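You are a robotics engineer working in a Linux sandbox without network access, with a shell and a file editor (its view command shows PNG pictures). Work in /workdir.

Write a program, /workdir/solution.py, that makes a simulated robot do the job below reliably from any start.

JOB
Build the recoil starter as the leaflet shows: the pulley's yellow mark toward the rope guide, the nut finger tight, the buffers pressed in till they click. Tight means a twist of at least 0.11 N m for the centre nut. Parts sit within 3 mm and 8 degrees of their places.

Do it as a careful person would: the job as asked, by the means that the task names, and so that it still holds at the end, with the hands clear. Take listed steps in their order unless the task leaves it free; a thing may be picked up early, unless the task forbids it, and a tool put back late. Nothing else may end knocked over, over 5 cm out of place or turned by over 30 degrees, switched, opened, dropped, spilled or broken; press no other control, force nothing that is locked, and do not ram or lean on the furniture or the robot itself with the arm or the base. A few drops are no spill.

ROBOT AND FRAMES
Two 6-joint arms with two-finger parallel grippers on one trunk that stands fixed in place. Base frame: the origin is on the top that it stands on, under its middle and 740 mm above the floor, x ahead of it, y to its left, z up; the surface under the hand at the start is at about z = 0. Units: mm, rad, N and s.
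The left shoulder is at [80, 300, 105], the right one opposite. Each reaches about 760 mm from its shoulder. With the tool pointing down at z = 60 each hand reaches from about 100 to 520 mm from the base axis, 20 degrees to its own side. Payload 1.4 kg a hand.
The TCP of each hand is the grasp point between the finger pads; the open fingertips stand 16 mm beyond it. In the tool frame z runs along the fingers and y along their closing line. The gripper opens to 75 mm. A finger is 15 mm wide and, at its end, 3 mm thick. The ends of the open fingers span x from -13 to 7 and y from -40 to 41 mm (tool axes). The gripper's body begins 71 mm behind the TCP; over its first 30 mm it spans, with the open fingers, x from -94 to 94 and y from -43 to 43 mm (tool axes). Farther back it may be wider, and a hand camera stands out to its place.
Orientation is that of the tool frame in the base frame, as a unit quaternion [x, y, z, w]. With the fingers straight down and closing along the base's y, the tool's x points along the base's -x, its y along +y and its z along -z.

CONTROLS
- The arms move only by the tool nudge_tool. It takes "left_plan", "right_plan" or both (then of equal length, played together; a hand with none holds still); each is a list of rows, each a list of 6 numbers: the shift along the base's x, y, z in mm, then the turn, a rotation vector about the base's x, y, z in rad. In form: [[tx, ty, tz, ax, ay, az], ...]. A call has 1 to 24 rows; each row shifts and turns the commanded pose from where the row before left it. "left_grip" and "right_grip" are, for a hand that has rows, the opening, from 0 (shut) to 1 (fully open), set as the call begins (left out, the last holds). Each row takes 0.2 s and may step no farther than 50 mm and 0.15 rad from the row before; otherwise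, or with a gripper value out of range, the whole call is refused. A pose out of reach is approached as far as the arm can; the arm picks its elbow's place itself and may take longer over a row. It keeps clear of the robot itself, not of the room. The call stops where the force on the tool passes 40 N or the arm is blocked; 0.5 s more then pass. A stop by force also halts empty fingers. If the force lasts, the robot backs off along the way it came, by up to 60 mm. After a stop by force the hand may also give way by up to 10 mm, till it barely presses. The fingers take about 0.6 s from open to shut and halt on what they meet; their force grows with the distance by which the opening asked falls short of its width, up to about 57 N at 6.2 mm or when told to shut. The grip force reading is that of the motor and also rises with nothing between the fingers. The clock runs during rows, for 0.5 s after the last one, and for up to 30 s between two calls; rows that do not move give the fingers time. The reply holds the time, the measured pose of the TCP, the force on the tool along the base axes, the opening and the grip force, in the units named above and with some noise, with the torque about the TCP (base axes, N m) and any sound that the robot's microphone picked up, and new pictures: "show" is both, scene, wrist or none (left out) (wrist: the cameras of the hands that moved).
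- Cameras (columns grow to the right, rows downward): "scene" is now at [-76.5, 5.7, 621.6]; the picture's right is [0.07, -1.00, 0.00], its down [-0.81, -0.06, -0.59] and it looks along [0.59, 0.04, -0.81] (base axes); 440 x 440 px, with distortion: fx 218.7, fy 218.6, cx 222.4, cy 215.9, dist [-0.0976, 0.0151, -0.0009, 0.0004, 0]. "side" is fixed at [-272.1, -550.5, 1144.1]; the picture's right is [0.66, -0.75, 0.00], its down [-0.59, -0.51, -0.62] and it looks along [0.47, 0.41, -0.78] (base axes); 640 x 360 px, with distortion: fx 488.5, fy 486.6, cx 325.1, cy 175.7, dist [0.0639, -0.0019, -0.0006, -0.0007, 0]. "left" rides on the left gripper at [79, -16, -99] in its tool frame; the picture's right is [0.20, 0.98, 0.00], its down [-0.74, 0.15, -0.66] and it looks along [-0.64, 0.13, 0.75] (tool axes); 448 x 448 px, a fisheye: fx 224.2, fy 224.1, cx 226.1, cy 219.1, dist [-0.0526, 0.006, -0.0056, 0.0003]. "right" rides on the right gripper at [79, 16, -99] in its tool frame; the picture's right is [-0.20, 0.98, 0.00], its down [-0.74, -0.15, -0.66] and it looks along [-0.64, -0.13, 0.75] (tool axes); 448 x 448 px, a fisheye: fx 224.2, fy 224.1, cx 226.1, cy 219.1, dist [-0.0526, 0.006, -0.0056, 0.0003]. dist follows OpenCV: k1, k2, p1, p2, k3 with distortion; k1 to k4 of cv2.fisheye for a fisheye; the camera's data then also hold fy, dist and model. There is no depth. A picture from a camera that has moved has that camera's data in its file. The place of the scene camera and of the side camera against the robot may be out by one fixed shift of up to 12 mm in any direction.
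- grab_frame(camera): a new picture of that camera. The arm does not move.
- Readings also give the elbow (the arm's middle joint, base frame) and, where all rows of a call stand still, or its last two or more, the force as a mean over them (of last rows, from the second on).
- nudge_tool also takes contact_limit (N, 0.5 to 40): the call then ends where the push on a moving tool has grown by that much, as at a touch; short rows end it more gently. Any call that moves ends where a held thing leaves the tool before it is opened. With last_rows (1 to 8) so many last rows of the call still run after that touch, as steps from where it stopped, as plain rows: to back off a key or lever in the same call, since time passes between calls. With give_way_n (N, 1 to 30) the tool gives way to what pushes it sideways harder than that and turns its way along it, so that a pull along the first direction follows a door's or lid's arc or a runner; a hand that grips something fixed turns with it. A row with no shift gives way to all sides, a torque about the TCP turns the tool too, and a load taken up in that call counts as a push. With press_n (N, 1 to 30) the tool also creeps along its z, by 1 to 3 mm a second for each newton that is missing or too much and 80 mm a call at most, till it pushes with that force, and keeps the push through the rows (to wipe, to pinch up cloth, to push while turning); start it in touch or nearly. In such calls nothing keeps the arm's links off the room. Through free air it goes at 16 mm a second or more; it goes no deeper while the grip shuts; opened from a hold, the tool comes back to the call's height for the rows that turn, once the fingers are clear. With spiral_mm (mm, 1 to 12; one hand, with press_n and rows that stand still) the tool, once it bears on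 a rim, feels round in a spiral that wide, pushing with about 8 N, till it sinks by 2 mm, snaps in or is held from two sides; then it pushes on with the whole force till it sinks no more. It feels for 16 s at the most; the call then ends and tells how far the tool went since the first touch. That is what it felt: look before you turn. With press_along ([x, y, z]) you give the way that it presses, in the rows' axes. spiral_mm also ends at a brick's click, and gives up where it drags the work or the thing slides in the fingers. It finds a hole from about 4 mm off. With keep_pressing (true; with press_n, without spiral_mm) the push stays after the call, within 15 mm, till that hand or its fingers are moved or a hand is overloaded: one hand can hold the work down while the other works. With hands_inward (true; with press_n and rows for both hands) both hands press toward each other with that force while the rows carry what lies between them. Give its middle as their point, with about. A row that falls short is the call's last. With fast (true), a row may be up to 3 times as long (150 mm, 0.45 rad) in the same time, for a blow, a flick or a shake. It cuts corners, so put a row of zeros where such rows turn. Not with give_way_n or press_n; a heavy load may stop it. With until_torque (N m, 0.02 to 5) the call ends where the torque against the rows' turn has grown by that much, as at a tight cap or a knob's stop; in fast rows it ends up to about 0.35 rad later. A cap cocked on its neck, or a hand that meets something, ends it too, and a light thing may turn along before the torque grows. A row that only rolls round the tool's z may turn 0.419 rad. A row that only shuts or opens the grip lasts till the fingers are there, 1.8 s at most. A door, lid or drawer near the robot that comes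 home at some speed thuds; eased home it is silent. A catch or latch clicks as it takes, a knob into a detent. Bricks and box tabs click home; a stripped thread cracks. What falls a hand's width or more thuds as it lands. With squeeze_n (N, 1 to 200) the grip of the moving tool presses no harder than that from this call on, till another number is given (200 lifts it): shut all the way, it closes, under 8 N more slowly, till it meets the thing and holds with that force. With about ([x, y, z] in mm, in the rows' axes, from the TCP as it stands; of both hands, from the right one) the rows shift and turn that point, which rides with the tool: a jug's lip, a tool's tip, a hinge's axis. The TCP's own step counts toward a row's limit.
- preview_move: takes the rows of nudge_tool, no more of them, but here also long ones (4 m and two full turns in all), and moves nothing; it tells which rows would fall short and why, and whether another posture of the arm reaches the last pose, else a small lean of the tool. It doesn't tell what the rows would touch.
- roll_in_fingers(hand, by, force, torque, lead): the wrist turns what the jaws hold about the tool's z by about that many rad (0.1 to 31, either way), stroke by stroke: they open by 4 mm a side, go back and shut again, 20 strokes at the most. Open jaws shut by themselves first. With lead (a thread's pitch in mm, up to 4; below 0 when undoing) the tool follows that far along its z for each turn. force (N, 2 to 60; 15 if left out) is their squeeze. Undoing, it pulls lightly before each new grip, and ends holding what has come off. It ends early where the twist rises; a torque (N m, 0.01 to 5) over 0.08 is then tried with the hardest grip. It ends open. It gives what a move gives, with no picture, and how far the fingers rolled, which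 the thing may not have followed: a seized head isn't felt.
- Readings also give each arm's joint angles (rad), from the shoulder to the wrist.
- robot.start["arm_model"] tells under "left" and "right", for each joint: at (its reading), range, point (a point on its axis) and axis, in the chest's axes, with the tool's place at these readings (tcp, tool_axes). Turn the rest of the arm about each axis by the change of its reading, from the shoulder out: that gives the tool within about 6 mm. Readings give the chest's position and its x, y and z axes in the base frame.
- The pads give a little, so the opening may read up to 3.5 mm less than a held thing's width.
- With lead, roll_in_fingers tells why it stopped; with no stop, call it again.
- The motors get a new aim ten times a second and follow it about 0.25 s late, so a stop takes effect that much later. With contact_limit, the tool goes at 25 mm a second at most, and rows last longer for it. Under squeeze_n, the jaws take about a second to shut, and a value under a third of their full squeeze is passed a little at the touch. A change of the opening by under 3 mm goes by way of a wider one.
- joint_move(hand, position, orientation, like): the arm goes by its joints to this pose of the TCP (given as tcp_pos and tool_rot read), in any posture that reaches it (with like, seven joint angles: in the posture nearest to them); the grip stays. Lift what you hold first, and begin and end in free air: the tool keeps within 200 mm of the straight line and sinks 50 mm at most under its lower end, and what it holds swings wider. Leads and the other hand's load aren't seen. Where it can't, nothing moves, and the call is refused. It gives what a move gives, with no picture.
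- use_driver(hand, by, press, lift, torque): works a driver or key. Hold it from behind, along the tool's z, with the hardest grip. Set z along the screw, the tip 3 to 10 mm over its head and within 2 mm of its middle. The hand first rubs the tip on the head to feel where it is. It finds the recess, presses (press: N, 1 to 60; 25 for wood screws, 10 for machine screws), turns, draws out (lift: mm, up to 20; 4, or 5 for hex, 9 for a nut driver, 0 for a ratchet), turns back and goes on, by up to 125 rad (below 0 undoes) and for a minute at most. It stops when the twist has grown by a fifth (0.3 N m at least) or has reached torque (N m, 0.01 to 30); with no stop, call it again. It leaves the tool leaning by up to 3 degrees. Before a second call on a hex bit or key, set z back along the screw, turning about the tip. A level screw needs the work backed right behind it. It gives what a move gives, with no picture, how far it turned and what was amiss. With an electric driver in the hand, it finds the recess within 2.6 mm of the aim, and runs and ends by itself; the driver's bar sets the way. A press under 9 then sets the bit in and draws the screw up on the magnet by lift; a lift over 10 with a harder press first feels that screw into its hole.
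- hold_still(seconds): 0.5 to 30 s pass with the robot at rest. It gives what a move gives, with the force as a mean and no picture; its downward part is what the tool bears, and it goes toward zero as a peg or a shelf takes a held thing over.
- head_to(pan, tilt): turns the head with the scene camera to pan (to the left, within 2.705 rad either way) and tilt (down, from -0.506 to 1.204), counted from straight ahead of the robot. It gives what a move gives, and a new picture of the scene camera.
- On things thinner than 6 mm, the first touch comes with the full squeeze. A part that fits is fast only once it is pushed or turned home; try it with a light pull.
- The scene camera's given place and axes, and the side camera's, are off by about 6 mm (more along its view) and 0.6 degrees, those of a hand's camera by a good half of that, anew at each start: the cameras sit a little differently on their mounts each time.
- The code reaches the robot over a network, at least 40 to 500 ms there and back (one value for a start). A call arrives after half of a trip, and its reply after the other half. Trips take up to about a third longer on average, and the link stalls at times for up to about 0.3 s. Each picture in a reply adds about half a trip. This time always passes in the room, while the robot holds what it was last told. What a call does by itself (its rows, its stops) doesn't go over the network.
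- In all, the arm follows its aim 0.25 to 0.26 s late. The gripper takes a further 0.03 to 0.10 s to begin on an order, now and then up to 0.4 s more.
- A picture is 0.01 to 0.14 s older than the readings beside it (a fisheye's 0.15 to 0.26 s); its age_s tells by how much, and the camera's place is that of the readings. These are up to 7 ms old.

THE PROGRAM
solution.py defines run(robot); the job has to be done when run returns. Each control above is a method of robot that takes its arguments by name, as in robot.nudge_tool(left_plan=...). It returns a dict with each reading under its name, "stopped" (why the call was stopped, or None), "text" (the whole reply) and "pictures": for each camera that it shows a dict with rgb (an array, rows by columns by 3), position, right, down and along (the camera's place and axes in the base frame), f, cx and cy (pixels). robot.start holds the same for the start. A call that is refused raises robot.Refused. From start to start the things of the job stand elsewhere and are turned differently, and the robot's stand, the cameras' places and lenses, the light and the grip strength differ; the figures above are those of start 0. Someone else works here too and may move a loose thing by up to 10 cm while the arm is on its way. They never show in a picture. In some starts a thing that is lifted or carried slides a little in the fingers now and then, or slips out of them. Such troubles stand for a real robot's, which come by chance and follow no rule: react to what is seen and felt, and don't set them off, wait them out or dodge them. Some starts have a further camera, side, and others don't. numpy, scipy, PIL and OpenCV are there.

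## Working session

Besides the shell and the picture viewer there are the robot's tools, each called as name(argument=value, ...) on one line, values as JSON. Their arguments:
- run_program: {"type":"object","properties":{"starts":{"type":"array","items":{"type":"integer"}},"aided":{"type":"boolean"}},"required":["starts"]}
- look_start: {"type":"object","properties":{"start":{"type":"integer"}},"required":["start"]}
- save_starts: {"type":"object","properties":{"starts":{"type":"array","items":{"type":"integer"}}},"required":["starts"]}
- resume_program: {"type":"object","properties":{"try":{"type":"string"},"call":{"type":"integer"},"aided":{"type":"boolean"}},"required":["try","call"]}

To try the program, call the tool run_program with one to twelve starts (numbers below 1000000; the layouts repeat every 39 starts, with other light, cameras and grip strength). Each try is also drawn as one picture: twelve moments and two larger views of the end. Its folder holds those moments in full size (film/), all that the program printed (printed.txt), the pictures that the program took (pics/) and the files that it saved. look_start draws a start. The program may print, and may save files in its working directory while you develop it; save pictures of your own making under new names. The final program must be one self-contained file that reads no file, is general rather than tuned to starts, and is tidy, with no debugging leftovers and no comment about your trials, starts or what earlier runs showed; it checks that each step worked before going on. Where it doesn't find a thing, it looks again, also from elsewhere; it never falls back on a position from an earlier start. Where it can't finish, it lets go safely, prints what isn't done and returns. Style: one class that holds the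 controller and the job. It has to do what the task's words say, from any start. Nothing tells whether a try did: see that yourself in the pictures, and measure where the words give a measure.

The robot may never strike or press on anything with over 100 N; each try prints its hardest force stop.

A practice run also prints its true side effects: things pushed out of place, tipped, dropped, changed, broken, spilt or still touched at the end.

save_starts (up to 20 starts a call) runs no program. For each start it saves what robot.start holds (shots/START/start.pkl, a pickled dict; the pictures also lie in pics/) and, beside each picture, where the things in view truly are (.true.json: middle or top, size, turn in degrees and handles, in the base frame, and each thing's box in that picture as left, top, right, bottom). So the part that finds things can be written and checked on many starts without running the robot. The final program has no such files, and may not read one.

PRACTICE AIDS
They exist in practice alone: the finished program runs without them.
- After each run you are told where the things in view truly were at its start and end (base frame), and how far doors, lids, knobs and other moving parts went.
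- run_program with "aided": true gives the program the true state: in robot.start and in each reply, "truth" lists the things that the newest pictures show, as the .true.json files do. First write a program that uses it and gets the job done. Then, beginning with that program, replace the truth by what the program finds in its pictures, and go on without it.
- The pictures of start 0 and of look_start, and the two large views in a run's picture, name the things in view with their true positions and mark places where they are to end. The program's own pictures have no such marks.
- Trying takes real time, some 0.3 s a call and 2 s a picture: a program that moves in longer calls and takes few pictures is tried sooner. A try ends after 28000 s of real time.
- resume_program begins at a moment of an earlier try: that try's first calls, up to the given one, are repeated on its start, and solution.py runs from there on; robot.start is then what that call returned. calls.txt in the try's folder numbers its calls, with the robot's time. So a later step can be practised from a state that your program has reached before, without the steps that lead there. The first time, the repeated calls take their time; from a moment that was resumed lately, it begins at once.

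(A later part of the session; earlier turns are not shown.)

View /workdir/v/a.png

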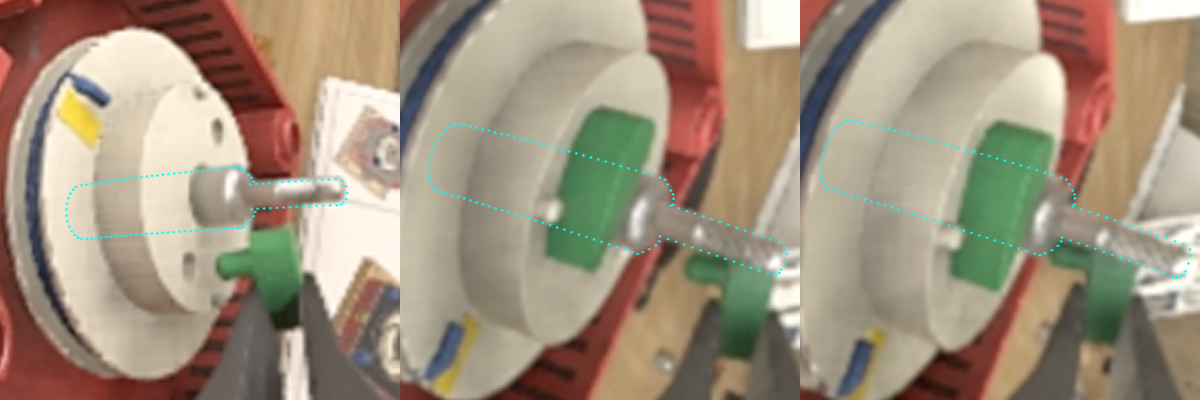

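```bash
cd /workdir; ls; wc -l src/*; ls mains tools; ls runs 2>/dev/null | tail -30
```

```text
build
data
lg
mains
pics
py
runs
rw
shots
solution.py
src
start0
tools
v
  195 src/a_geometry.py
  128 src/b_solids.py
   97 src/c_parts.py
  246 src/d_vision.py
  125 src/e_room.py
  134 src/f_finding.py
  100 src/g_grasps.py
  392 src/m_control.py
  227 src/n_handling.py
   29 src/p_job.py
 1673 total
mains:
fric.py
prep.py
survey.py
t1.py
t2.py
t3.py
touch.py

tools:
ba1.py
ba2.py
ba3.py
ba4.py
base0.py
cam.py
close.py
crops.py
debug_head.py
dev.py
dims.py
ed.py
fake.py
fing.py
match.py
meas.py
pool1.py
pool2.py
pool3.py
recal.py
replay.py
rv.py
sv.py
tr.py
009_start0
009_start1
009_start12
009_start16
009_start2
009_start21
009_start26
009_start27
009_start3
009_start31
009_start33
009_start6
010_start0
011_start0
011_start1
011_start2
011_start6
012_start0
012_start1
012_start31
012_start6
013_start0
014_start0
015_start0
016_start0
017_start0
018_start0
019_start0
020_start0
021_start0
```

```bash
cd /workdir; cat src/a_geometry.py src/b_solids.py src/c_parts.py
```

```text
"""Builds the recoil starter as its leaflet shows.

Lengths are in mm. A pose is a 4 x 4 matrix. The "read" frame is what the motors report; the
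"world" is the frame that the cameras establish, with the bench top at z = 0.
"""
import functools
import itertools
from types import SimpleNamespace

import cv2
import numpy as np
from scipy import ndimage
from scipy.spatial.transform import Rotation

cv2.setNumThreads(1)

# ---------------------------------------------------------------- poses

DEG = np.pi / 180
X, Y, Z = np.eye(3)


def unit(v):
    return v / (np.linalg.norm(v, axis=-1, keepdims=True) + 1e-12)


def shift(x=0.0, y=0.0, z=0.0):
    pose = np.eye(4)
    pose[:3, 3] = x, y, z
    return pose


def turn(rotvec):
    pose = np.eye(4)
    pose[:3, :3] = cv2.Rodrigues(np.asarray(rotvec, float))[0]
    return pose


def inverse(pose):
    out = np.eye(4)
    out[:3, :3] = pose[:3, :3].T
    out[:3, 3] = -pose[:3, 3] @ pose[:3, :3]
    return out


def carry(pose, points):
    return np.asarray(points, float) @ pose[:3, :3].T + pose[:3, 3]


def stepped(pose, step):
    """The pose shifted by step[:3] and turned about its own origin by step[3:]."""
    out = turn(step[3:]) @ pose
    out[:3, 3] = pose[:3, 3] + step[:3]
    return out


def step_between(a, b):
    m = b[:3, :3] @ a[:3, :3].T
    v = np.array([m[2, 1] - m[1, 2], m[0, 2] - m[2, 0], m[1, 0] - m[0, 1]]) / 2
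    cosine = (np.trace(m) - 1) / 2
    if cosine < -0.9:
        v = Rotation.from_matrix(m).as_rotvec()
    else:
        v = unit(v) * np.arctan2(np.linalg.norm(v), cosine)
    return np.r_[b[:3, 3] - a[:3, 3], v]


def heading(v):
    return np.arctan2(v[1], v[0])


def wrapped(angle, period=2 * np.pi):
    return (angle + period / 2) % period - period / 2


def tilt_of(pose):
    return np.arccos(np.clip(pose[2, 2], -1, 1))


def robust_solution(misfit, x):
    """Makes a nearly linear misfit small, giving little weight to its outliers."""
    for _ in range(3):
        first = misfit(x)
        slopes = np.array([(misfit(x + 1e-4 * d) - first) / 1e-4 for d in np.eye(len(x))]).T
        step, weight = np.zeros(len(x)), np.ones(len(first))
        for _ in range(8):
            step = np.linalg.lstsq(slopes * weight[:, None], -first * weight, rcond=None)[0]
            weight = (1 + ((first + slopes @ step) / 3) ** 2) ** -0.4
        x = x + step
        if abs(step).max() < 0.3:
            break
    return x


# ---------------------------------------------------------------- the arms

HANDS = ("left", "right")
SIDE = {"left": 1, "right": -1}
OTHER = {"left": "right", "right": "left"}
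DOWN = np.diag([-1.0, 1, -1, 1])
UPPER_ARM, FOREARM, ELBOW_BEND, WRIST = 264.03, 252.25, 0.2401, 74.0
WRIST_TO_TCP = np.array([44.0, 0, 166.3])
JOINT_RANGE = np.array([[-2.58, 2.58], [-1.536, 2.059], [0.45, 3.054], [-1.536, 1.536],
                        [0.035, 3.107], [-2.059, 2.059]])
MOUNT = {"left": shift(79, -16.4, -99.3) @ turn([-0.59983, -0.48817, 1.30321]),
         "right": shift(79, 16.4, -99.3) @ turn([-0.51469, -0.63268, 1.68905])}
PITCH_LIMIT = JOINT_RANGE[3, 1] - 0.03
FULL_GAP = 75.0
TIP = 16.0


def arm_base(hand):
    return np.array([60.0, 300.0 * SIDE[hand], 105.0])


def forward(hand, q):
    s, fore = SIDE[hand], q[1] + q[2] - ELBOW_BEND
    wrist = shift(20 + UPPER_ARM * np.sin(q[1]) + FOREARM * np.sin(fore), 0,
                  UPPER_ARM * np.cos(q[1]) + FOREARM * np.cos(fore))
    return (shift(*arm_base(hand)) @ turn(-s * q[0] * Z) @ wrist
            @ turn((q[1] + q[2] + q[3] - np.pi) * Y) @ shift(z=-WRIST)
            @ turn(s * (q[4] - np.pi / 2) * X) @ turn(s * q[5] * Z) @ DOWN @ shift(*WRIST_TO_TCP))


def backward(hand, pose):
    """Joint angles for tool poses (of any array shape); out of reach, the elbow is straight."""
    s, m = SIDE[hand], pose[..., :3, :3]
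    x, y, z = np.moveaxis(pose[..., :3, 3] - m @ WRIST_TO_TCP - arm_base(hand), -1, 0)
    yaw = np.arctan2(y, x)
    cos, sin = np.cos(yaw)[..., None], np.sin(yaw)[..., None]
    ahead, aside = cos * m[..., 0, :] + sin * m[..., 1, :], cos * m[..., 1, :] - sin * m[..., 0, :]
    pitch = np.arctan2(-ahead[..., 2], -m[..., 2, 2])
    out, up = np.hypot(x, y) - 20 + WRIST * np.sin(pitch), z + WRIST * np.cos(pitch)
    bend = np.arccos(np.clip((out ** 2 + up ** 2 - UPPER_ARM ** 2 - FOREARM ** 2) / (2 * UPPER_ARM * FOREARM), -1, 1))
    lift = np.arctan2(out, up) - np.arctan2(FOREARM * np.sin(bend), UPPER_ARM + FOREARM * np.cos(bend))
    return np.stack([-s * yaw, lift, bend + ELBOW_BEND, pitch + np.pi - lift - bend - ELBOW_BEND,
                     np.pi / 2 + s * np.arcsin(np.clip(aside[..., 2], -1, 1)),
                     s * np.arctan2(-aside[..., 0], aside[..., 1])], -1)


def leeway(q):
    """The least distance of joint angles from a limit."""
    return np.minimum(q - JOINT_RANGE[:, 0], JOINT_RANGE[:, 1] - q).min(-1)


# An arm's error: 6 joint offsets, 4 sags, the base's shift and tilt, the tool's shift and tilt.
ERROR_UNIT = np.repeat([DEG, 1, DEG, 1, DEG], [10, 3, 2, 3, 3])
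USUAL_ERROR = ERROR_UNIT * [0, 0.2, 0.2, -0.4, 0, 0, 0.47, 0.14, 0.73, 0.5, -2, 0, 0, 0, -0.65, -1, 0, 1.3, 0, -0.1, 0]
ERROR_SIZE = ERROR_UNIT * [0.4, 0.3, 0.4, 3, 2, 2.5, 0.15, 0.15, 0.2, 0.2, 11, 4, 2.5, 0.25, 0.3, 0.3, 0.3, 0.4, 0.2, 0.2, 0.3]


def joint_error(q, error):
    _, lift, elbow, wrist, lean, _ = np.moveaxis(q, -1, 0)
    pitch = lift + elbow + wrist - np.pi
    hang = -np.sin(pitch) * np.sin(lean)
    fore = np.sin(lift + elbow - ELBOW_BEND) + 0.4 * hang
    load = [0 * lift, np.sin(lift) + 0.7 * fore - 1, fore - 1, hang, np.cos(lean) * np.cos(pitch), 0 * lift]
    return error[:6] + np.stack(load, -1) * np.r_[0, error[6:10], 0]


def end_errors(hand, error):
    base = shift(*arm_base(hand))
    return (shift(*error[10:13]) @ base @ turn([*error[13:15], 0]) @ inverse(base),
            shift(*error[15:18]) @ turn(error[18:21]))


def true_tool(hand, q, error):
    """Where the tool really is when the motors read these angles."""
    base, tool = end_errors(hand, error)
    return base @ forward(hand, q + joint_error(q, error)) @ tool


def true_joints(hand, pose, error):
    """The angles that the motors read when the tool really is at these poses."""
    base, tool = end_errors(hand, error)
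    q = real = backward(hand, inverse(base) @ pose @ inverse(tool))
    for _ in range(3):
        q = real - joint_error(q, error)
    return q


def posture(hand, bearing, reach, height, pitch=0.0, lean=0.0, roll=0.0):
    """A tool pose from where its wrist stands round the arm's base, the TCP's height and the wrist's angles."""
    pose = turn(bearing * Z) @ turn(-pitch * Y) @ turn(lean * X) @ turn(roll * Z) @ DOWN
    pose[:3, 3] = arm_base(hand) + reach * np.array([np.cos(bearing), np.sin(bearing), 0]) + pose[:3, :3] @ WRIST_TO_TCP
    pose[2, 3] = height
    return pose


def posture_of(hand, pose):
    s, q = SIDE[hand], backward(hand, pose)
    reach = np.linalg.norm((carry(pose, -WRIST_TO_TCP) - arm_base(hand))[:2])
    return np.array([-s * q[0], reach, pose[2, 3], np.pi - q[1:4].sum(), s * (q[4] - np.pi / 2), s * q[5]])


# ---------------------------------------------------------------- solids

def circle(radius, x=0.0, y=0.0):
    a = np.linspace(0, 2 * np.pi, 48, endpoint=False)
    return np.c_[x + radius * np.cos(a), y + radius * np.sin(a)]


def oblong(x0, x1, y0, y1):
    return np.array([[x0, y0], [x1, y0], [x1, y1], [x0, y1]], float)


def rounded_square(half, radius):
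    corners = []
    for k, (sx, sy) in enumerate(CORNERS):
        a = np.linspace(k, k + 1, 9) * np.pi / 2
        corners.append(np.c_[sx * (half - radius) + radius * np.cos(a), sy * (half - radius) + radius * np.sin(a)])
    return np.vstack(corners)


CORNERS = ((1, 1), (-1, 1), (-1, -1), (1, -1))


def shell(outline, *levels, hole=False):
    """An outline drawn up through levels; a level is z, or (z, how far the outline has grown)."""
    levels = [level if isinstance(level, tuple) else (level, 0.0) for level in levels]
    along = unit(np.roll(outline, -1, 0) - outline)
    normal = np.c_[along[:, 1], -along[:, 0]]
    mitre = unit(normal + np.roll(normal, 1, 0))
    mitre /= (mitre * normal).sum(1, keepdims=True)
    rings = np.array([np.c_[outline + mitre * grown, np.full(len(outline), z)] for z, grown in levels])
    return SimpleNamespace(rings=rings, hole=hole)


def sampled(starts, ends, first, second, spacing):
    """Points along a chain of segments, each with its tangent and the normals of its two faces."""
    lengths = np.linalg.norm(ends - starts, axis=1)
    total = np.r_[0, np.cumsum(lengths)]
    count = max(1, round(total[-1] / spacing))
    at = (np.arange(count) + 0.5) * total[-1] / count
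    k = np.searchsorted(total, at) - 1
    tangent = unit(ends - starts)[k]
    return np.stack([starts[k] + tangent * (at - total[k])[:, None], tangent, first[k], second[k]], 1)


def solid(colour, shells, paint=(), spacing=1.5, cell=0.5):
    """A body of shells: its edges (point, tangent, two face normals, the way out) and its voxels.

    paint holds closed outlines of marks on its faces, each with the normal of that face.
    """
    corners = np.vstack([s.rings.reshape(-1, 3) for s in shells if not s.hole])
    low = corners.min(0) - 1.5 * cell
    voxels = np.zeros(np.ceil((corners.max(0) - low) / cell + 3).astype(int)[::-1], np.uint8)
    edges = []
    for s in shells:
        rings, sign = s.rings, -1 if s.hole else 1
        for a, b in zip(rings, rings[1:]):
            for k, layer in enumerate(voxels):
                z = low[2] + k * cell
                if a[0, 2] <= z < b[0, 2]:
                    ring = a + (b - a) * (z - a[0, 2]) / (b[0, 2] - a[0, 2])
                    cv2.fillPoly(layer, [np.int32((ring - low)[:, :2] / cell * 16)], int(not s.hole), shift=4)
        ahead = np.roll(rings, -1, 1)
        cap = np.tile(Z, (1, rings.shape[1], 1))
        faces = np.vstack([-cap, sign * unit(np.cross((ahead - rings)[:-1], np.diff(rings, axis=0))), cap])
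        for k, ring in enumerate(rings):
            edges.append(sampled(ring, ahead[k], faces[k], faces[k + 1], spacing))
            if k and ring[0, 2] - rings[k - 1, 0, 2] > 0.6 * spacing:
                edges += [sampled(rings[k - 1, [j]], ring[[j]], faces[k, [j - 1]], faces[k, [j]], spacing)
                          for j in range(len(ring))]
    body = SimpleNamespace(colour=colour, low=low, cell=cell, voxels=voxels > 0, corners=corners,
                           middle=(corners.min(0) + corners.max(0)) / 2)
    body.radius = np.linalg.norm(corners - body.middle, axis=1).max()
    edges = np.vstack(edges)
    point, first, second = edges[:, 0], edges[:, 2], edges[:, 3]
    out, across = unit(first + second), unit(first - second)
    convex = (inside(body, point - 1.6 * cell * out) & ~inside(body, point + cell * (2 * out + 4 * across))
              & ~inside(body, point + cell * (2 * out - 4 * across)))
    marks = []
    for ring, normal in paint:
        ahead = np.roll(ring, -1, 0)
        inward = unit(np.cross(normal, ahead - ring))
        inward *= np.sign(((ring.mean(0) - ring) * inward).sum())
        marks.append(sampled(ring, ahead, np.tile(normal, (len(ring), 1)), inward, 1.5 * spacing))
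    edges = np.vstack([edges[convex]] + marks)
    body.painted = np.arange(len(edges)) >= convex.sum()
    away = np.where(body.painted[:, None], edges[:, 3], edges[:, 2] + edges[:, 3] * (colour != "pale"))
    body.edges = np.hstack([edges, away[:, None]])
    return body


def inside(body, points):
    index = ((points - body.low) / body.cell + 0.5).astype(np.int32)
    nz, ny, nx = body.voxels.shape
    return body.voxels[index[..., 2].clip(0, nz - 1), index[..., 1].clip(0, ny - 1), index[..., 0].clip(0, nx - 1)]


def hidden(body, points, eye, skip=0.0):
    """Which of the points the body hides from the eye (all in the body's frame)."""
    ray = unit(eye - points)
    to_middle = body.middle - points
    nearest = (to_middle * ray).sum(1)
    half = np.sqrt(np.maximum(body.radius ** 2 - (to_middle ** 2).sum(1) + nearest ** 2, 0))
    near = np.maximum(nearest - half, skip)
    far = np.minimum(nearest + half, np.linalg.norm(eye - points, axis=1))
    test = far > near
    if test.any():
        at = near[test, None] + (far - near)[test, None] * np.linspace(0, 1, 48) ** (1.4 if skip else 1)
        test[test] = inside(body, points[test, None] + ray[test, None] * at[..., None]).any(1)
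    return test


def flat(outline, z):
    return np.c_[outline, np.full(len(outline), z)], Z



def finger(side, gap=0.0):
    """A finger's shell in the tool's frame; each level is z, back, front, inner face, outer face."""
    levels = ((-54, -65.7, 7, 3.5, 24.8), (-12.6, -29, 7, 0.9, 7.6), (14.3, -5.5, 7, 0.1, 2.8), (16, -4.8, 5.5, 0.6, 1.5))
    rings = [np.c_[oblong(back, front, *sorted(side * (gap / 2 + np.array(faces)))), np.full(4, z)]
             for z, back, front, *faces in levels]
    return SimpleNamespace(rings=np.array(rings), hole=False)


FINGER = {side: solid("black", [finger(side)], (), 50, 0.8) for side in (-1, 1)}
OPEN_JAWS = solid("black", [finger(side, FULL_GAP) for side in (-1, 1)], (), 1.0, 0.6)


# ---------------------------------------------------------------- the kit
# The housing's frame: z along the shaft from the bench up, the rope guide's notch toward -y.

PLATE_TOP, FLOOR, NOTCH, RIM, SHAFT_TOP, STUD_TOP, SOCKET = 18.0, 22.5, 37.0, 52.0, 68.2, 90.3, 52.0
PAWL_HOLE, HUB_TOP = 18.0, 23.3
PAWL_OUTLINE = np.array([[-4, -3], [0, -6], [3.5, -4.2], [5, 1], [2.5, 8], [-2, 15], [-6, 18], [-7, 17.3]])
HEXAGON = 8.0 * np.c_[np.sin(-np.arange(6) * np.pi / 3), np.cos(np.arange(6) * np.pi / 3)]


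def housing_solid():
    shells = [shell(rounded_square(66, 14), PLATE_TOP, RIM),
              shell(rounded_square(62, 10), FLOOR, RIM, hole=True),
              shell(oblong(-6.5, 6.5, -67, -60), NOTCH, RIM, hole=True)]
    for x, y in SOCKET * np.array(CORNERS):
        shells += [shell(circle(10.4, x, y), FLOOR, RIM - 0.8), shell(circle(5.8, x, y), RIM - 0.8, RIM + 2.9),
                   shell(circle(5, x, y), RIM - 12, RIM + 2.9, hole=True)]
    paint = [flat(oblong(-3, 3, -61, -43.5), FLOOR)]
    for k, x, (y, facing) in itertools.product(range(4), range(-40, 41, 8), ((-66, -Y), (-62, Y))):
        if k or abs(x) > 20:
            wall = turn(k * np.pi / 2 * Z)
            paint.append((carry(wall, np.insert(oblong(x - 1.6, x + 1.6, 26.3, 46), 1, y, 1)), carry(wall, facing)))
    return solid("red", shells, paint, 4.0, 0.8)


HOUSING = housing_solid()
SHAFT = solid("steel", [shell(circle(6.9), FLOOR, SHAFT_TOP - 2, (SHAFT_TOP, -1.8)),
                        shell(circle(2.8), SHAFT_TOP, STUD_TOP - 1, (STUD_TOP, -0.8))])
BODY = {
    "cassette": solid("black", [shell(circle(26), 0, 11), shell(oblong(24, 33, -4, 4), 0, 6.5),
                                shell(circle(7.5), 0, 11, hole=True)], [flat(circle(23), 11)], 2.0),
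    "disc": solid("steel", [shell(circle(26), 0, 1.5), shell(circle(7.5), 0, 1.5, hole=True)], (), 1.5, 0.4),
    "pulley": solid("white", [shell(circle(42), 0, 2.5), shell(circle(38), 2.5, 9), shell(circle(42), 9, 11.3),
                              shell(circle(27), 11.3, HUB_TOP), shell(circle(7.4), 0, HUB_TOP, hole=True)],
                    [flat(circle(3.2, x, 0), HUB_TOP) for x in (-PAWL_HOLE, PAWL_HOLE)]
                    + [flat(oblong(-3.5, 3.5, -41, -28), 11.3)], 2.0),
    "pawl": solid("green", [shell(PAWL_OUTLINE, 0, 8), shell(circle(2.6), (-9, -1.0), -8, 0)], (), 1.0, 0.3),
    "bush": solid("brass", [shell(circle(9.9), 0, 9), shell(circle(7.5), 0, 9, hole=True)], (), 1.0, 0.3),
    "retainer": solid("black", [shell(circle(24), 0, 2), shell(circle(10.5), 2, 11),
                                shell(circle(3.5), 0, 11, hole=True)]),
    "nut": solid("steel", [shell(HEXAGON, 0, 12), shell(circle(3.5), 0, 12, hole=True)], (), 1.0, 0.3),
    "guide": solid("brass", [shell(oblong(-10, 10, -7.5, -2.5), 0, 18), shell(oblong(-10, 10, 2.5, 7.5), 0, 18),
                             shell(oblong(-6, 6, -3, 3), 3, 18)], (), 1.0, 0.3),
    "baffle": solid("black", [shell(rounded_square(66, 14), 0, 2.7), shell(circle(48.9), 2.7, 15),
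                              shell(circle(44.8), 0, 15, hole=True)]
                    + [shell(circle(8, x, y), 0, 2.7, hole=True) for x, y in SOCKET * np.array(CORNERS)], (), 3.0, 0.6),
    "buffer": solid("blue", [shell(circle(4.6), (0, -1.2), 1.5, 10), shell(circle(9.2), (10, -1.0), 11, 20, (21, -1.0))],
                    (), 1.0, 0.3),
    "shim board": solid("pale", [shell(oblong(-36, 36, -36, 36), 0, 11), shell(oblong(11, 19, -28, 28), 11, 18),
                                 shell(oblong(-19, -11, -28, 28), 11, 18)], (), 2.5, 0.8),
    "parts board": solid("pale", [shell(oblong(-90, 90, -56, 56), 0, 18)], (), 4.0, 1.2),
}
SHEET = solid("white", [shell(oblong(-210, 210, 0, 310), -4, 0)], (), 10, 1.0)
COLUMN = solid("black", [shell(circle(45), 0, 400)], (), 50, 5.0)


def kind_of(count=1, order=24, rests=(), stands=(np.eye(4),), reversible=False, step=30, entry=0.0, drop=0.0):
    """order: how often it looks the same in a full turn; rests: turns by which it can lie other than upright;
    stands: those in which it may be laid down; entry: how far over its seat it meets what guides it there;
    drop: how far over its seat it is let go."""
    return SimpleNamespace(count=count, order=order, rests=[np.eye(4), *rests], stands=stands, reversible=reversible,
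                           step=step * DEG, entry=entry - drop, drop=drop)


QUARTERS = [turn(k * np.pi / 2 * Z) for k in range(4)]
ON_SIDE, UPSIDE_DOWN = turn(np.pi / 2 * X), turn(np.pi * X)
PAWL_ON_BACK, PAWL_ON_BELLY = (turn(-np.pi / 2 * Y) @ turn(angle * DEG * Z) for angle in (-8.4, 160.5))
KIND = {
    "cassette": kind_of(order=1, step=15, entry=68),
    "disc": kind_of(entry=57, drop=4),
    "pulley": kind_of(order=1, step=12, entry=55.5),
    "pawl": kind_of(2, 1, [PAWL_ON_BACK, PAWL_ON_BELLY, UPSIDE_DOWN], [PAWL_ON_BACK], entry=9),
    "bush": kind_of(rests=[ON_SIDE], reversible=True, entry=32),
    "retainer": kind_of(entry=22),
    "nut": kind_of(order=6, rests=[turn(np.pi / 2 * Y)], reversible=True, step=20, entry=11),
    "guide": kind_of(order=2, rests=[ON_SIDE, turn(np.pi / 2 * Y)], entry=18),
    "baffle": kind_of(order=4, entry=28),
    "buffer": kind_of(4, rests=[ON_SIDE, UPSIDE_DOWN], stands=[ON_SIDE], entry=10),
    "shim board": kind_of(order=2),
    "parts board": kind_of(order=2),
}
FLAT_THINGS = ("parts board", "shim board", "baffle")

# The leaflet's steps in their order, with the parts' seats on the housing; those of the pawls are on the pulley.
SEATS = {
    "cassette": [shift(z=FLOOR)],
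    "disc": [shift(z=FLOOR + 11)],
    "pulley": [shift(z=FLOOR + 12.5)],
    "pawl": [half @ shift(PAWL_HOLE, 0, HUB_TOP) @ turn(1.5 * DEG * Z) for half in QUARTERS[::2]],
    "bush": [shift(z=FLOOR + 12.5 + HUB_TOP)],
    "retainer": [shift(z=SHAFT_TOP)],
    "nut": [shift(z=SHAFT_TOP + 11) @ turn(angle * DEG * Z) for angle in (0, 15, 30, 45)],
    "guide": [shift(0, -64, NOTCH - 3)],
    "baffle": [shift(z=RIM)],
    "buffer": [shift(x, y, RIM - 7) for x, y in SOCKET * np.array(CORNERS)],
}
```

```bash
cd /workdir; cat src/d_vision.py src/e_room.py
```

```text
# ---------------------------------------------------------------- seeing

WOOD = np.array([168.0, 136.0, 97.0])
EDGE_BIAS = 0.25  # pixels by which blur and glare may swell a whole outline
CONTRAST = np.float32([[1 / 3, 1 / 3, 1 / 3], [0.9, -0.9, 0], [0.45, 0.45, -0.9]])
TINT_CONTRAST = np.float32([[0.07, 0.07, 0.07], [0.81, -1, 0], [0.4, 0.575, -1.5]])  # nearly blind to shadows on wood


def ramp(value, low, high):
    return np.clip((value - low) / (high - low), 0, 1)


def likeness(rgb, kind):
    """How well colours fit a material, from 0 to 1."""
    r, g, b = np.moveaxis(np.log(rgb + 8), -1, 0)
    warm, yellow = r - g, g - b
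    if kind == "red":
        return ramp(warm - np.maximum(0.6 * yellow, 0), 0.2, 0.42)
    if kind == "green":
        return ramp(-warm, 0.1, 0.35) * ramp(yellow, 0.15, 0.33)
    if kind == "blue":
        return ramp(-yellow, 0.15, 0.36) * ramp(-warm, 0.05, 0.2)
    if kind == "brass":
        return ramp(yellow, 0.56, 0.85) * ramp(warm, 0.0, 0.12) * ramp(yellow - warm, 0.1, 0.3)
    if kind == "yellow":
        return ramp(yellow - 1.5 * abs(warm), 0.2, 0.45) * ramp(g, 4.2, 4.6)
    if kind == "wood":
        return ramp(warm, 0.08, 0.16) * ramp(warm, 0.55, 0.4) * ramp(yellow, 0.17, 0.27) * ramp(yellow, 0.8, 0.6)
    neutral = ramp(abs(r - b), 0.47, 0.27) * ramp(abs(warm), 0.35, 0.2)
    if kind == "pale":
        return ramp(g, 4.92, 5.17) * ramp(yellow, 0.1, 0.2)
    if kind == "grey":
        return np.maximum(neutral, ramp(np.maximum(r, b), 3.8, 3.4))
    if kind == "black":
        return np.maximum(neutral, ramp(np.maximum(r, b), 3.8, 3.4)) * ramp(g, 4.9, 4.55)
    if kind == "white":
        return neutral * ramp(g, 4.4, 4.85)
    return neutral * ramp(g, 3.9, 4.4)


def project(view, points):
    """Pixels of points given in the camera's frame."""
    x, y, z = np.moveaxis(points, -1, 0)
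    k = view.dist
    if view.fisheye:
        r = np.hypot(x, y) + 1e-9
        angle = np.arctan2(r, z)
        a2 = np.minimum(angle ** 2, 2.0)
        scale = angle * (1 + a2 * (k[0] + a2 * (k[1] + a2 * (k[2] + a2 * k[3])))) / r
    else:
        z = np.maximum(z, 1e-3)
        r2 = np.minimum((x * x + y * y) / z ** 2, 3.0)
        scale = (1 + r2 * (k[0] + r2 * k[1])) / z
    return np.stack([x * scale, y * scale], -1) * view.focal + view.centre


def pixels(view, points):
    return project(view, carry(inverse(view.pose), points))


def sight(view, uv):
    """Directions in the world of pixels of a hand's camera."""
    xy = (np.asarray(uv, float) - view.centre) / view.focal
    bent = angle = np.linalg.norm(xy, axis=-1, keepdims=True)
    for _ in range(8):
        angle = bent / np.polyval(np.r_[view.dist[::-1], 1], angle ** 2)
    return np.concatenate([unit(xy) * np.sin(angle), np.cos(angle)], -1) @ view.pose[:3, :3].T


def in_frame(view, uv, margin=5):
    size = np.array(view.rgb.shape[1::-1])
    ok = ((uv > margin) & (uv < size - 1 - margin)).all(-1)
    if view.fisheye:
        off = (uv - view.centre) / view.focal
        on_gripper = (off[..., 1] > 0.36) & (abs(off[..., 0]) < 0.75)
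        ok &= (np.linalg.norm(off, axis=-1) < 1.045 - margin / view.focal[0]) & ~on_gripper
    return ok


def lookup(image, uv):
    uv = np.float32(uv)
    out = cv2.remap(image, uv if uv.ndim == 3 else uv[None], None, cv2.INTER_LINEAR, borderMode=cv2.BORDER_REPLICATE)
    return out if uv.ndim == 3 else out[0]


def make_view(picture):
    pose = shift(*picture["position"])
    pose[:3, :3] = Rotation.from_matrix(np.array([picture[k] for k in ("right", "down", "along")]).T).as_matrix()
    return SimpleNamespace(rgb=np.ascontiguousarray(picture["rgb"], np.uint8), pose=pose, blockers=[], balance=np.ones(3, np.float32),
                           focal=np.array([picture["f"], picture.get("fy", picture["f"])]),
                           centre=np.array([picture["cx"], picture["cy"]]),
                           dist=np.array(picture.get("dist", np.zeros(5)), float),
                           fisheye=picture.get("model") == "fisheye")


def visible(view, points, others=()):
    """Which points the view shows, past the fingers and the other (body, pose) pairs."""
    seen = in_frame(view, pixels(view, points))
    for body, pose in itertools.chain(view.blockers, others):
        back = inverse(pose)
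        seen[seen] = ~hidden(body, carry(back, points[seen]), carry(back, view.pose[:3, 3]))
    return seen


def outline(view, body, pose, others=()):
    """Indices of the body's edge points that the view should show; of pale wood, only the lit top stands out."""
    own_eye = carry(inverse(pose), view.pose[:3, 3])
    point, _, first, second, _ = np.moveaxis(body.edges, 1, 0)
    ray = unit(own_eye - point)
    a, b = (ray * first).sum(1), (ray * second).sum(1)
    against = second[:, 2] > 0.9 if body.colour == "pale" else a * b < 0
    index = np.flatnonzero(np.where(body.painted, a > 0.3, against))
    index = index[visible(view, carry(pose, point[index]), others)]
    lifted = point[index] + unit(first + second)[index] * 1.8 * body.cell
    return index[~hidden(body, lifted, own_eye, body.cell)]


def drawn(view, edges, pose):
    """For edge points: pixel, outward normal in the picture, and pixels along it per mm in the world."""
    world = carry(pose, edges[:, 0])
    uv = pixels(view, world + np.vstack([np.zeros(3), 0.1 * np.eye(3)])[:, None])
    slope = (uv[1:] - uv[0]) * 10
    tangent = np.einsum("knj,nk->nj", slope, edges[:, 1] @ pose[:3, :3].T)
    normal = unit(tangent[:, ::-1] * [1, -1])
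    gain = np.einsum("knj,nj->nk", slope, normal)
    sign = np.where((gain * (edges[:, 4] @ pose[:3, :3].T)).sum(1) < 0, -1, 1)[:, None]
    return uv[0], normal * sign, gain * sign


def edge_offsets(view, uv, normal, reach, kind):
    """How far along each normal the picture's likeliest edge lies, and how clear it is (0 to 1)."""
    at = np.arange(-np.ceil(2 * reach) - 4, np.ceil(2 * reach) + 4.1) / 2
    line = uv[:, None] + normal[:, None] * at[:, None]
    rgb = sum(lookup(view.rgb, line + normal[:, None, ::-1] * [side, -side]) / np.float32(3) for side in (-0.8, 0, 0.8))
    rgb *= view.balance
    colour, like = rgb @ (TINT_CONTRAST if kind in ("brass", "blue", "green") else CONTRAST).T, likeness(rgb, kind)
    change = np.linalg.norm(colour[:, 4:-1] - colour[:, 1:-4], axis=2)
    before, here, after = change[:, :-2], change[:, 1:-1], change[:, 2:]
    at = at[3:-4] + 0.25
    strength = here / (rgb[:, 3:-4].mean(2) + 30)
    inner, outer = like[:, :-7], like[:, 7:]
    clear = strength ** 2 / (strength ** 2 + 0.07 ** 2) * (0.3 + 0.7 * inner) * (1 - 0.55 * outer)
    merit = ((here >= before) & (here > after)) * clear * strength ** 0.4 * np.exp(-1.2 * (at / reach) ** 2)
    best = np.arange(len(uv)), merit.argmax(1)
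    bend = np.minimum(before[best] - 2 * here[best] + after[best], -1e-6)
    offset = at[best[1]] + 0.5 * np.clip((before[best] - after[best]) / (2 * bend), -0.5, 0.5)
    return offset, clear[best] * (merit[best] > 0)


def spread(*sigma):
    """An information matrix from six standard deviations (three in mm, three in degrees)."""
    return np.diag(1 / (np.array(sigma, float) * [1, 1, 1, DEG, DEG, DEG]) ** 2)


def fit(body, pose, views, prior, reach=(6, 4, 3, 2, 1.5), others=(), anchor=None):
    """Moves the body till its edges lie on those of the pictures.

    Gives its pose, the information on it, and the share of its visible edge that was found.
    """
    anchor = pose if anchor is None else anchor
    looseness = spread(0.4, 0.4, 0.4, 0.15, 0.15, 0.15)
    for limit in reach:
        information, pull, found, count = np.zeros((6, 6)), np.zeros(6), 0.0, 0
        for view in views:
            edges = body.edges[outline(view, body, pose, others)]
            if len(edges) < 4:
                continue
            uv, normal, gain = drawn(view, edges, pose)
            offset, clear = edge_offsets(view, uv, normal, limit, body.colour)
            rows = np.c_[gain, np.cross(edges[:, 0] @ pose[:3, :3].T, gain)]
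            left = offset
            for _ in range(3):
                weight = clear / (1 + (left / (0.35 * limit)) ** 2) ** 2 / (0.5 + 0.1 * limit) ** 2
                swell = weight / (weight.sum() + 1 / EDGE_BIAS ** 2)
                plain = (rows - swell @ rows).T * weight
                h, g = plain @ rows, plain @ offset
                left = offset - rows @ np.linalg.solve(h + prior, g + prior @ step_between(pose, anchor))
            share = looseness @ np.linalg.inv(h + looseness) if len(views) > 1 else np.eye(6)
            information, pull = information + share @ h, pull + share @ g
            found, count = found + (clear * np.exp(-(left / 0.9) ** 2)).sum(), count + len(edges)
        pose = stepped(pose, np.linalg.solve(information + prior, pull + prior @ step_between(pose, anchor)))
    return SimpleNamespace(pose=pose, information=information, score=found / (count + 4), count=count)


def grid(low, high, cell, z=0.0):
    """Points of a level plane, as rows of y and columns of x."""
    x, y = np.meshgrid(np.arange(low[0], high[0], cell), np.arange(low[1], high[1], cell))
    return np.stack([x, y, np.full_like(x, z)], -1)


def colours_at(view, points):
    uv = pixels(view, points)
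    return lookup(view.rgb, uv) * view.balance, in_frame(view, uv)


def balanced(view):
    """Scales the view's colours so that the bench's wood looks the same in all pictures."""
    rgb, seen = colours_at(view, grid(view.pose[:2, 3] - 260, view.pose[:2, 3] + 260, 8.0))
    rgb = rgb[seen]
    for _ in range(2):
        wood = rgb[likeness(rgb * view.balance, "wood") > 0.05]
        if len(wood) > 60:
            view.balance = np.float32(WOOD / np.median(wood, axis=0))
    return view


def patches(mask):
    """The connected parts of a mask, each as a pair of index arrays, largest first."""
    labels, _ = ndimage.label(mask)
    found = [tuple(index + side.start for index, side in zip(np.nonzero(labels[window] == k + 1), window))
             for k, window in enumerate(ndimage.find_objects(labels))]
    return sorted(found, key=lambda patch: -len(patch[0]))


def red_patches(view):
    """Middles of the red patches on the bench that are about as large as the housing."""
    points = grid((60, -600), (680, 600), 4.0, FLOOR)
    rgb, seen = colours_at(view, points)
    mask = ndimage.binary_closing((likeness(rgb, "red") > 0.5) & seen, iterations=2)
    return [points[patch].mean(0) for patch in patches(mask) if 400 < len(patch[0]) < 2500]


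def housing_in(view, point):
    """Fits the housing to the red patch near the point, turned by any number of quarter turns."""
    points = grid(point - 170, point + 170, 2.0, 38)
    rgb, seen = colours_at(view, points)
    red = patches(ndimage.binary_closing((likeness(rgb, "red") > 0.5) & seen, iterations=3))
    if not red:
        return None
    middle, _, angle = cv2.minAreaRect(np.float32(points[red[0]][:, :2]))
    return max((fit(HOUSING, shift(*middle, z) @ turn((angle + more) * DEG * Z), [view], spread(20, 20, 20, 4, 4, 15),
                    (18, 14, 11, 9, 7, 5, 4, 3, 2)) for more in (-10, 0, 10) for z in (-10, 10)), key=lambda f: f.score)


def notch_evidence(view, pose):
    """How well the view agrees with the housing's notch, vents and yellow mark lying as in this pose."""
    mark = carry(pose, np.linspace([0, -58, FLOOR], [0, -45, FLOOR], 8))
    return (likeness(colours_at(view, mark)[0], "yellow").mean()
            + fit(HOUSING, pose, [view], spread(1, 1, 1, 0.3, 0.3, 0.3), (2, 1.5)).score)


def sighting(view, found):
    """The joints' readings, where the camera saw the housing, and the covariance of that."""
    return view.q, inverse(view.pose) @ found.pose, np.linalg.inv(found.information + spread(50, 50, 50, 20, 20, 20))


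# ---------------------------------------------------------------- keeping clear

def box(half_x, half_y, bottom, top, x=0.0, y=0.0, corner=0.0, wall=1e4):
    return x, y, (bottom + top) / 2, half_x, half_y, (top - bottom) / 2, corner, wall


def drum(radius, bottom, top, x=0.0, y=0.0, wall=1e4):
    return box(radius, radius, bottom, top, x, y, radius, wall)


BULK = {
    "housing": [box(88, 72, 0, PLATE_TOP), box(88, 14, 0, 29), box(66, 66, 0, RIM, corner=14, wall=4),
                drum(7, 0, SHAFT_TOP), drum(3, 0, STUD_TOP)]
    + [drum(10.4, 0, RIM + 1, x, y) for x, y in SOCKET * np.array(CORNERS)],
    "surroundings": [box(1500, 50, 0, 900, y=450), box(200, 260, 0, 230, 850, 130), box(200, 260, 0, 230, -850, 130)],
    "leaflet": [box(213, 157, -20, 1, y=155)],
    "bench": [box(2000, 2000, -200, 0)],
    "pole": [drum(58, 0, 40), drum(38, 0, 700)],
    "arm base": [box(45, 105, 0, 25), drum(62, 0, 160)],
    "cassette": [drum(26, 0, 11), box(5, 4, 0, 6.5, x=28)],
    "disc": [drum(26, 0, 1.5)],
    "pulley": [drum(42, 0, 11.3), drum(27, 0, HUB_TOP), drum(1.8, 0, 26, 20, 14), drum(1.8, 0, 26, -20, -14)],
    "pawl": [drum(5, 0, 8), drum(4.5, 0, 8, -1.5, 7), drum(3, 0, 8, -4, 14.5), drum(2.6, -9, 0)],
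    "bush": [drum(10, 0, 9)],
    "retainer": [drum(24, 0, 2), drum(10.5, 0, 11)],
    "nut": [drum(7.5, 0, 12)],
    "guide": [box(10, 7.5, 0, 18)],
    "baffle": [box(66, 66, 0, 2.7, corner=14, wall=21), drum(62, 0, 2.7, wall=17), drum(48.9, 0, 15, wall=4.1)],
    "buffer": [drum(4.6, 0, 10), drum(9.5, 10, 21)],
    "shim board": [box(36, 36, 0, 11), box(4, 28, 0, 18, x=15), box(4, 28, 0, 18, x=-15)],
    "parts board": [box(90, 56, 0, 18), box(75, 36, 0, 24)],
}
BULK["housing"][1:2] = [box(11, 14, 0, 29, x=x) for x in (-77, 77)] + [box(62, 62, 0, FLOOR, corner=10)]
FLOORS = {"parts board": BULK["parts board"][:1], "shim board": [box(36, 36, 0, 11), box(19, 28, 0, 18)],
          "baffle": BULK["baffle"][:2], "cassette": BULK["cassette"][:1], "pulley": BULK["pulley"][:2],
          "retainer": BULK["retainer"][:1]}
LEAFLET = shift(0, 195, 4) @ turn(59 * DEG * X)
WORK_AREA = np.array([[-520, -400], [520, 280]])


def room_of(things):
    """The blocks of all things, each given as (blocks, pose), ready for distances()."""
    return SimpleNamespace(blocks=np.vstack([blocks for blocks, _ in things]),
                           frames=np.array([inverse(pose) for blocks, pose in things for _ in blocks]))


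def distances(room, points):
    """Signed distance from each block (rows) to each point (columns)."""
    b = room.blocks[:, None]
    local = points @ room.frames[:, :3, :3].transpose(0, 2, 1) + room.frames[:, None, :3, 3]
    x, y, z = np.moveaxis(abs(local - b[..., :3]) - b[..., 3:6], -1, 0)

    def joined(u, v):
        return np.hypot(np.maximum(u, 0), np.maximum(v, 0)) + np.minimum(np.maximum(u, v), 0)

    across = joined(x + b[..., 6], y + b[..., 6]) - b[..., 6]
    return joined(np.maximum(across, -across - b[..., 7]), z)


def clearances(room, balls, pose):
    return (distances(room, carry(pose, balls[:, :3])) - balls[:, 3]).min(1)


@functools.lru_cache(maxsize=None)
def hand_balls(gap):
    """Balls (x, y, z, radius) that stand for a hand with this opening, in the tool's frame."""
    balls = [(x, y, -82, 19) for x in (-79, -44, -8) for y in (-32, 0, 32)]
    balls += [(-44, 0, -118, 38), (-44, 0, -166, 46), (79, 14, -103, 24), (79, -14, -103, 24),
              (50, 0, -128, 24), (14, 0, -138, 24)]
    for side in (-1, 1):
        rings = finger(side, gap).rings
        for z in (16, 14.3, 10, 5, -1, -8, -16, -25, -34, -44, -54):
            a, b, c, d = (np.array([np.interp(z, rings[:, 0, 2], rings[:, j, k]) for k in range(3)]) for j in range(4))
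            for start, end in ((a, b), (d, c)):
                balls += [(*p, 0.045 * (TIP - z)) for p in np.linspace(start, end, 4 + int((TIP - z) / 16))]
    return np.array(balls, float)


def extent(a, b, lever=120.0):
    step = step_between(a, b)
    return np.linalg.norm(step[:3]) + lever * np.linalg.norm(step[3:])


def within_reach(hand, aim, margin, error):
    """The tool's pose in that posture, drawn in or tipped forward as far as the joints' limits ask."""
    aim = np.array(aim, float)
    for _ in range(300):
        pose = posture(hand, *aim)
        q = true_joints(hand, pose, error)
        over = q - np.clip(q, JOINT_RANGE[:, 0] + margin, JOINT_RANGE[:, 1] - margin)
        if over[2]:
            aim[1] += 2 * np.sign(over[2])
        elif over.any():
            aim[3:] += 0.008 * np.sign(over[3:]) * [1, -SIDE[hand], -SIDE[hand]]
        else:
            break
    return pose


def tipped(hand, pose, error):
    """The pose, tipped about the fingertips as far as the wrist's pitch limit asks."""
    for _ in range(12):
        q = true_joints(hand, pose, error)
        over = q[3] - PITCH_LIMIT
        if over < 0.002:
            break
        tips = shift(*carry(pose, (TIP - 4) * Z))
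        pose = tips @ turn(-0.45 * over * carry(turn(-SIDE[hand] * q[0] * Z), Y)) @ inverse(tips) @ pose
    return pose


def route(hand, start, goal, height, reach, error):
    """Poses from start to goal: up to that height, in to that reach, across, out and down."""
    legs = []
    for pose in (start, goal):
        low = posture_of(hand, pose)
        high = np.r_[low[:2], max(low[2], height), low[3:]]
        legs.append([low, high, np.r_[high[0], min(high[1], reach), high[2:]]])
    knots, path = legs[0] + legs[1][::-1], [start]
    for a, b in zip(knots, knots[1:]):
        count = int(np.ceil(np.linalg.norm((b - a) * [b[1] + 60, 1, 1.3, 260, 260, 220]) / 30))
        path += [within_reach(hand, aim, 0.04, error) for aim in np.linspace(a, b, count + 1)[1:]]
    return path[:max(1, len(path) - 1)] + [goal]
```

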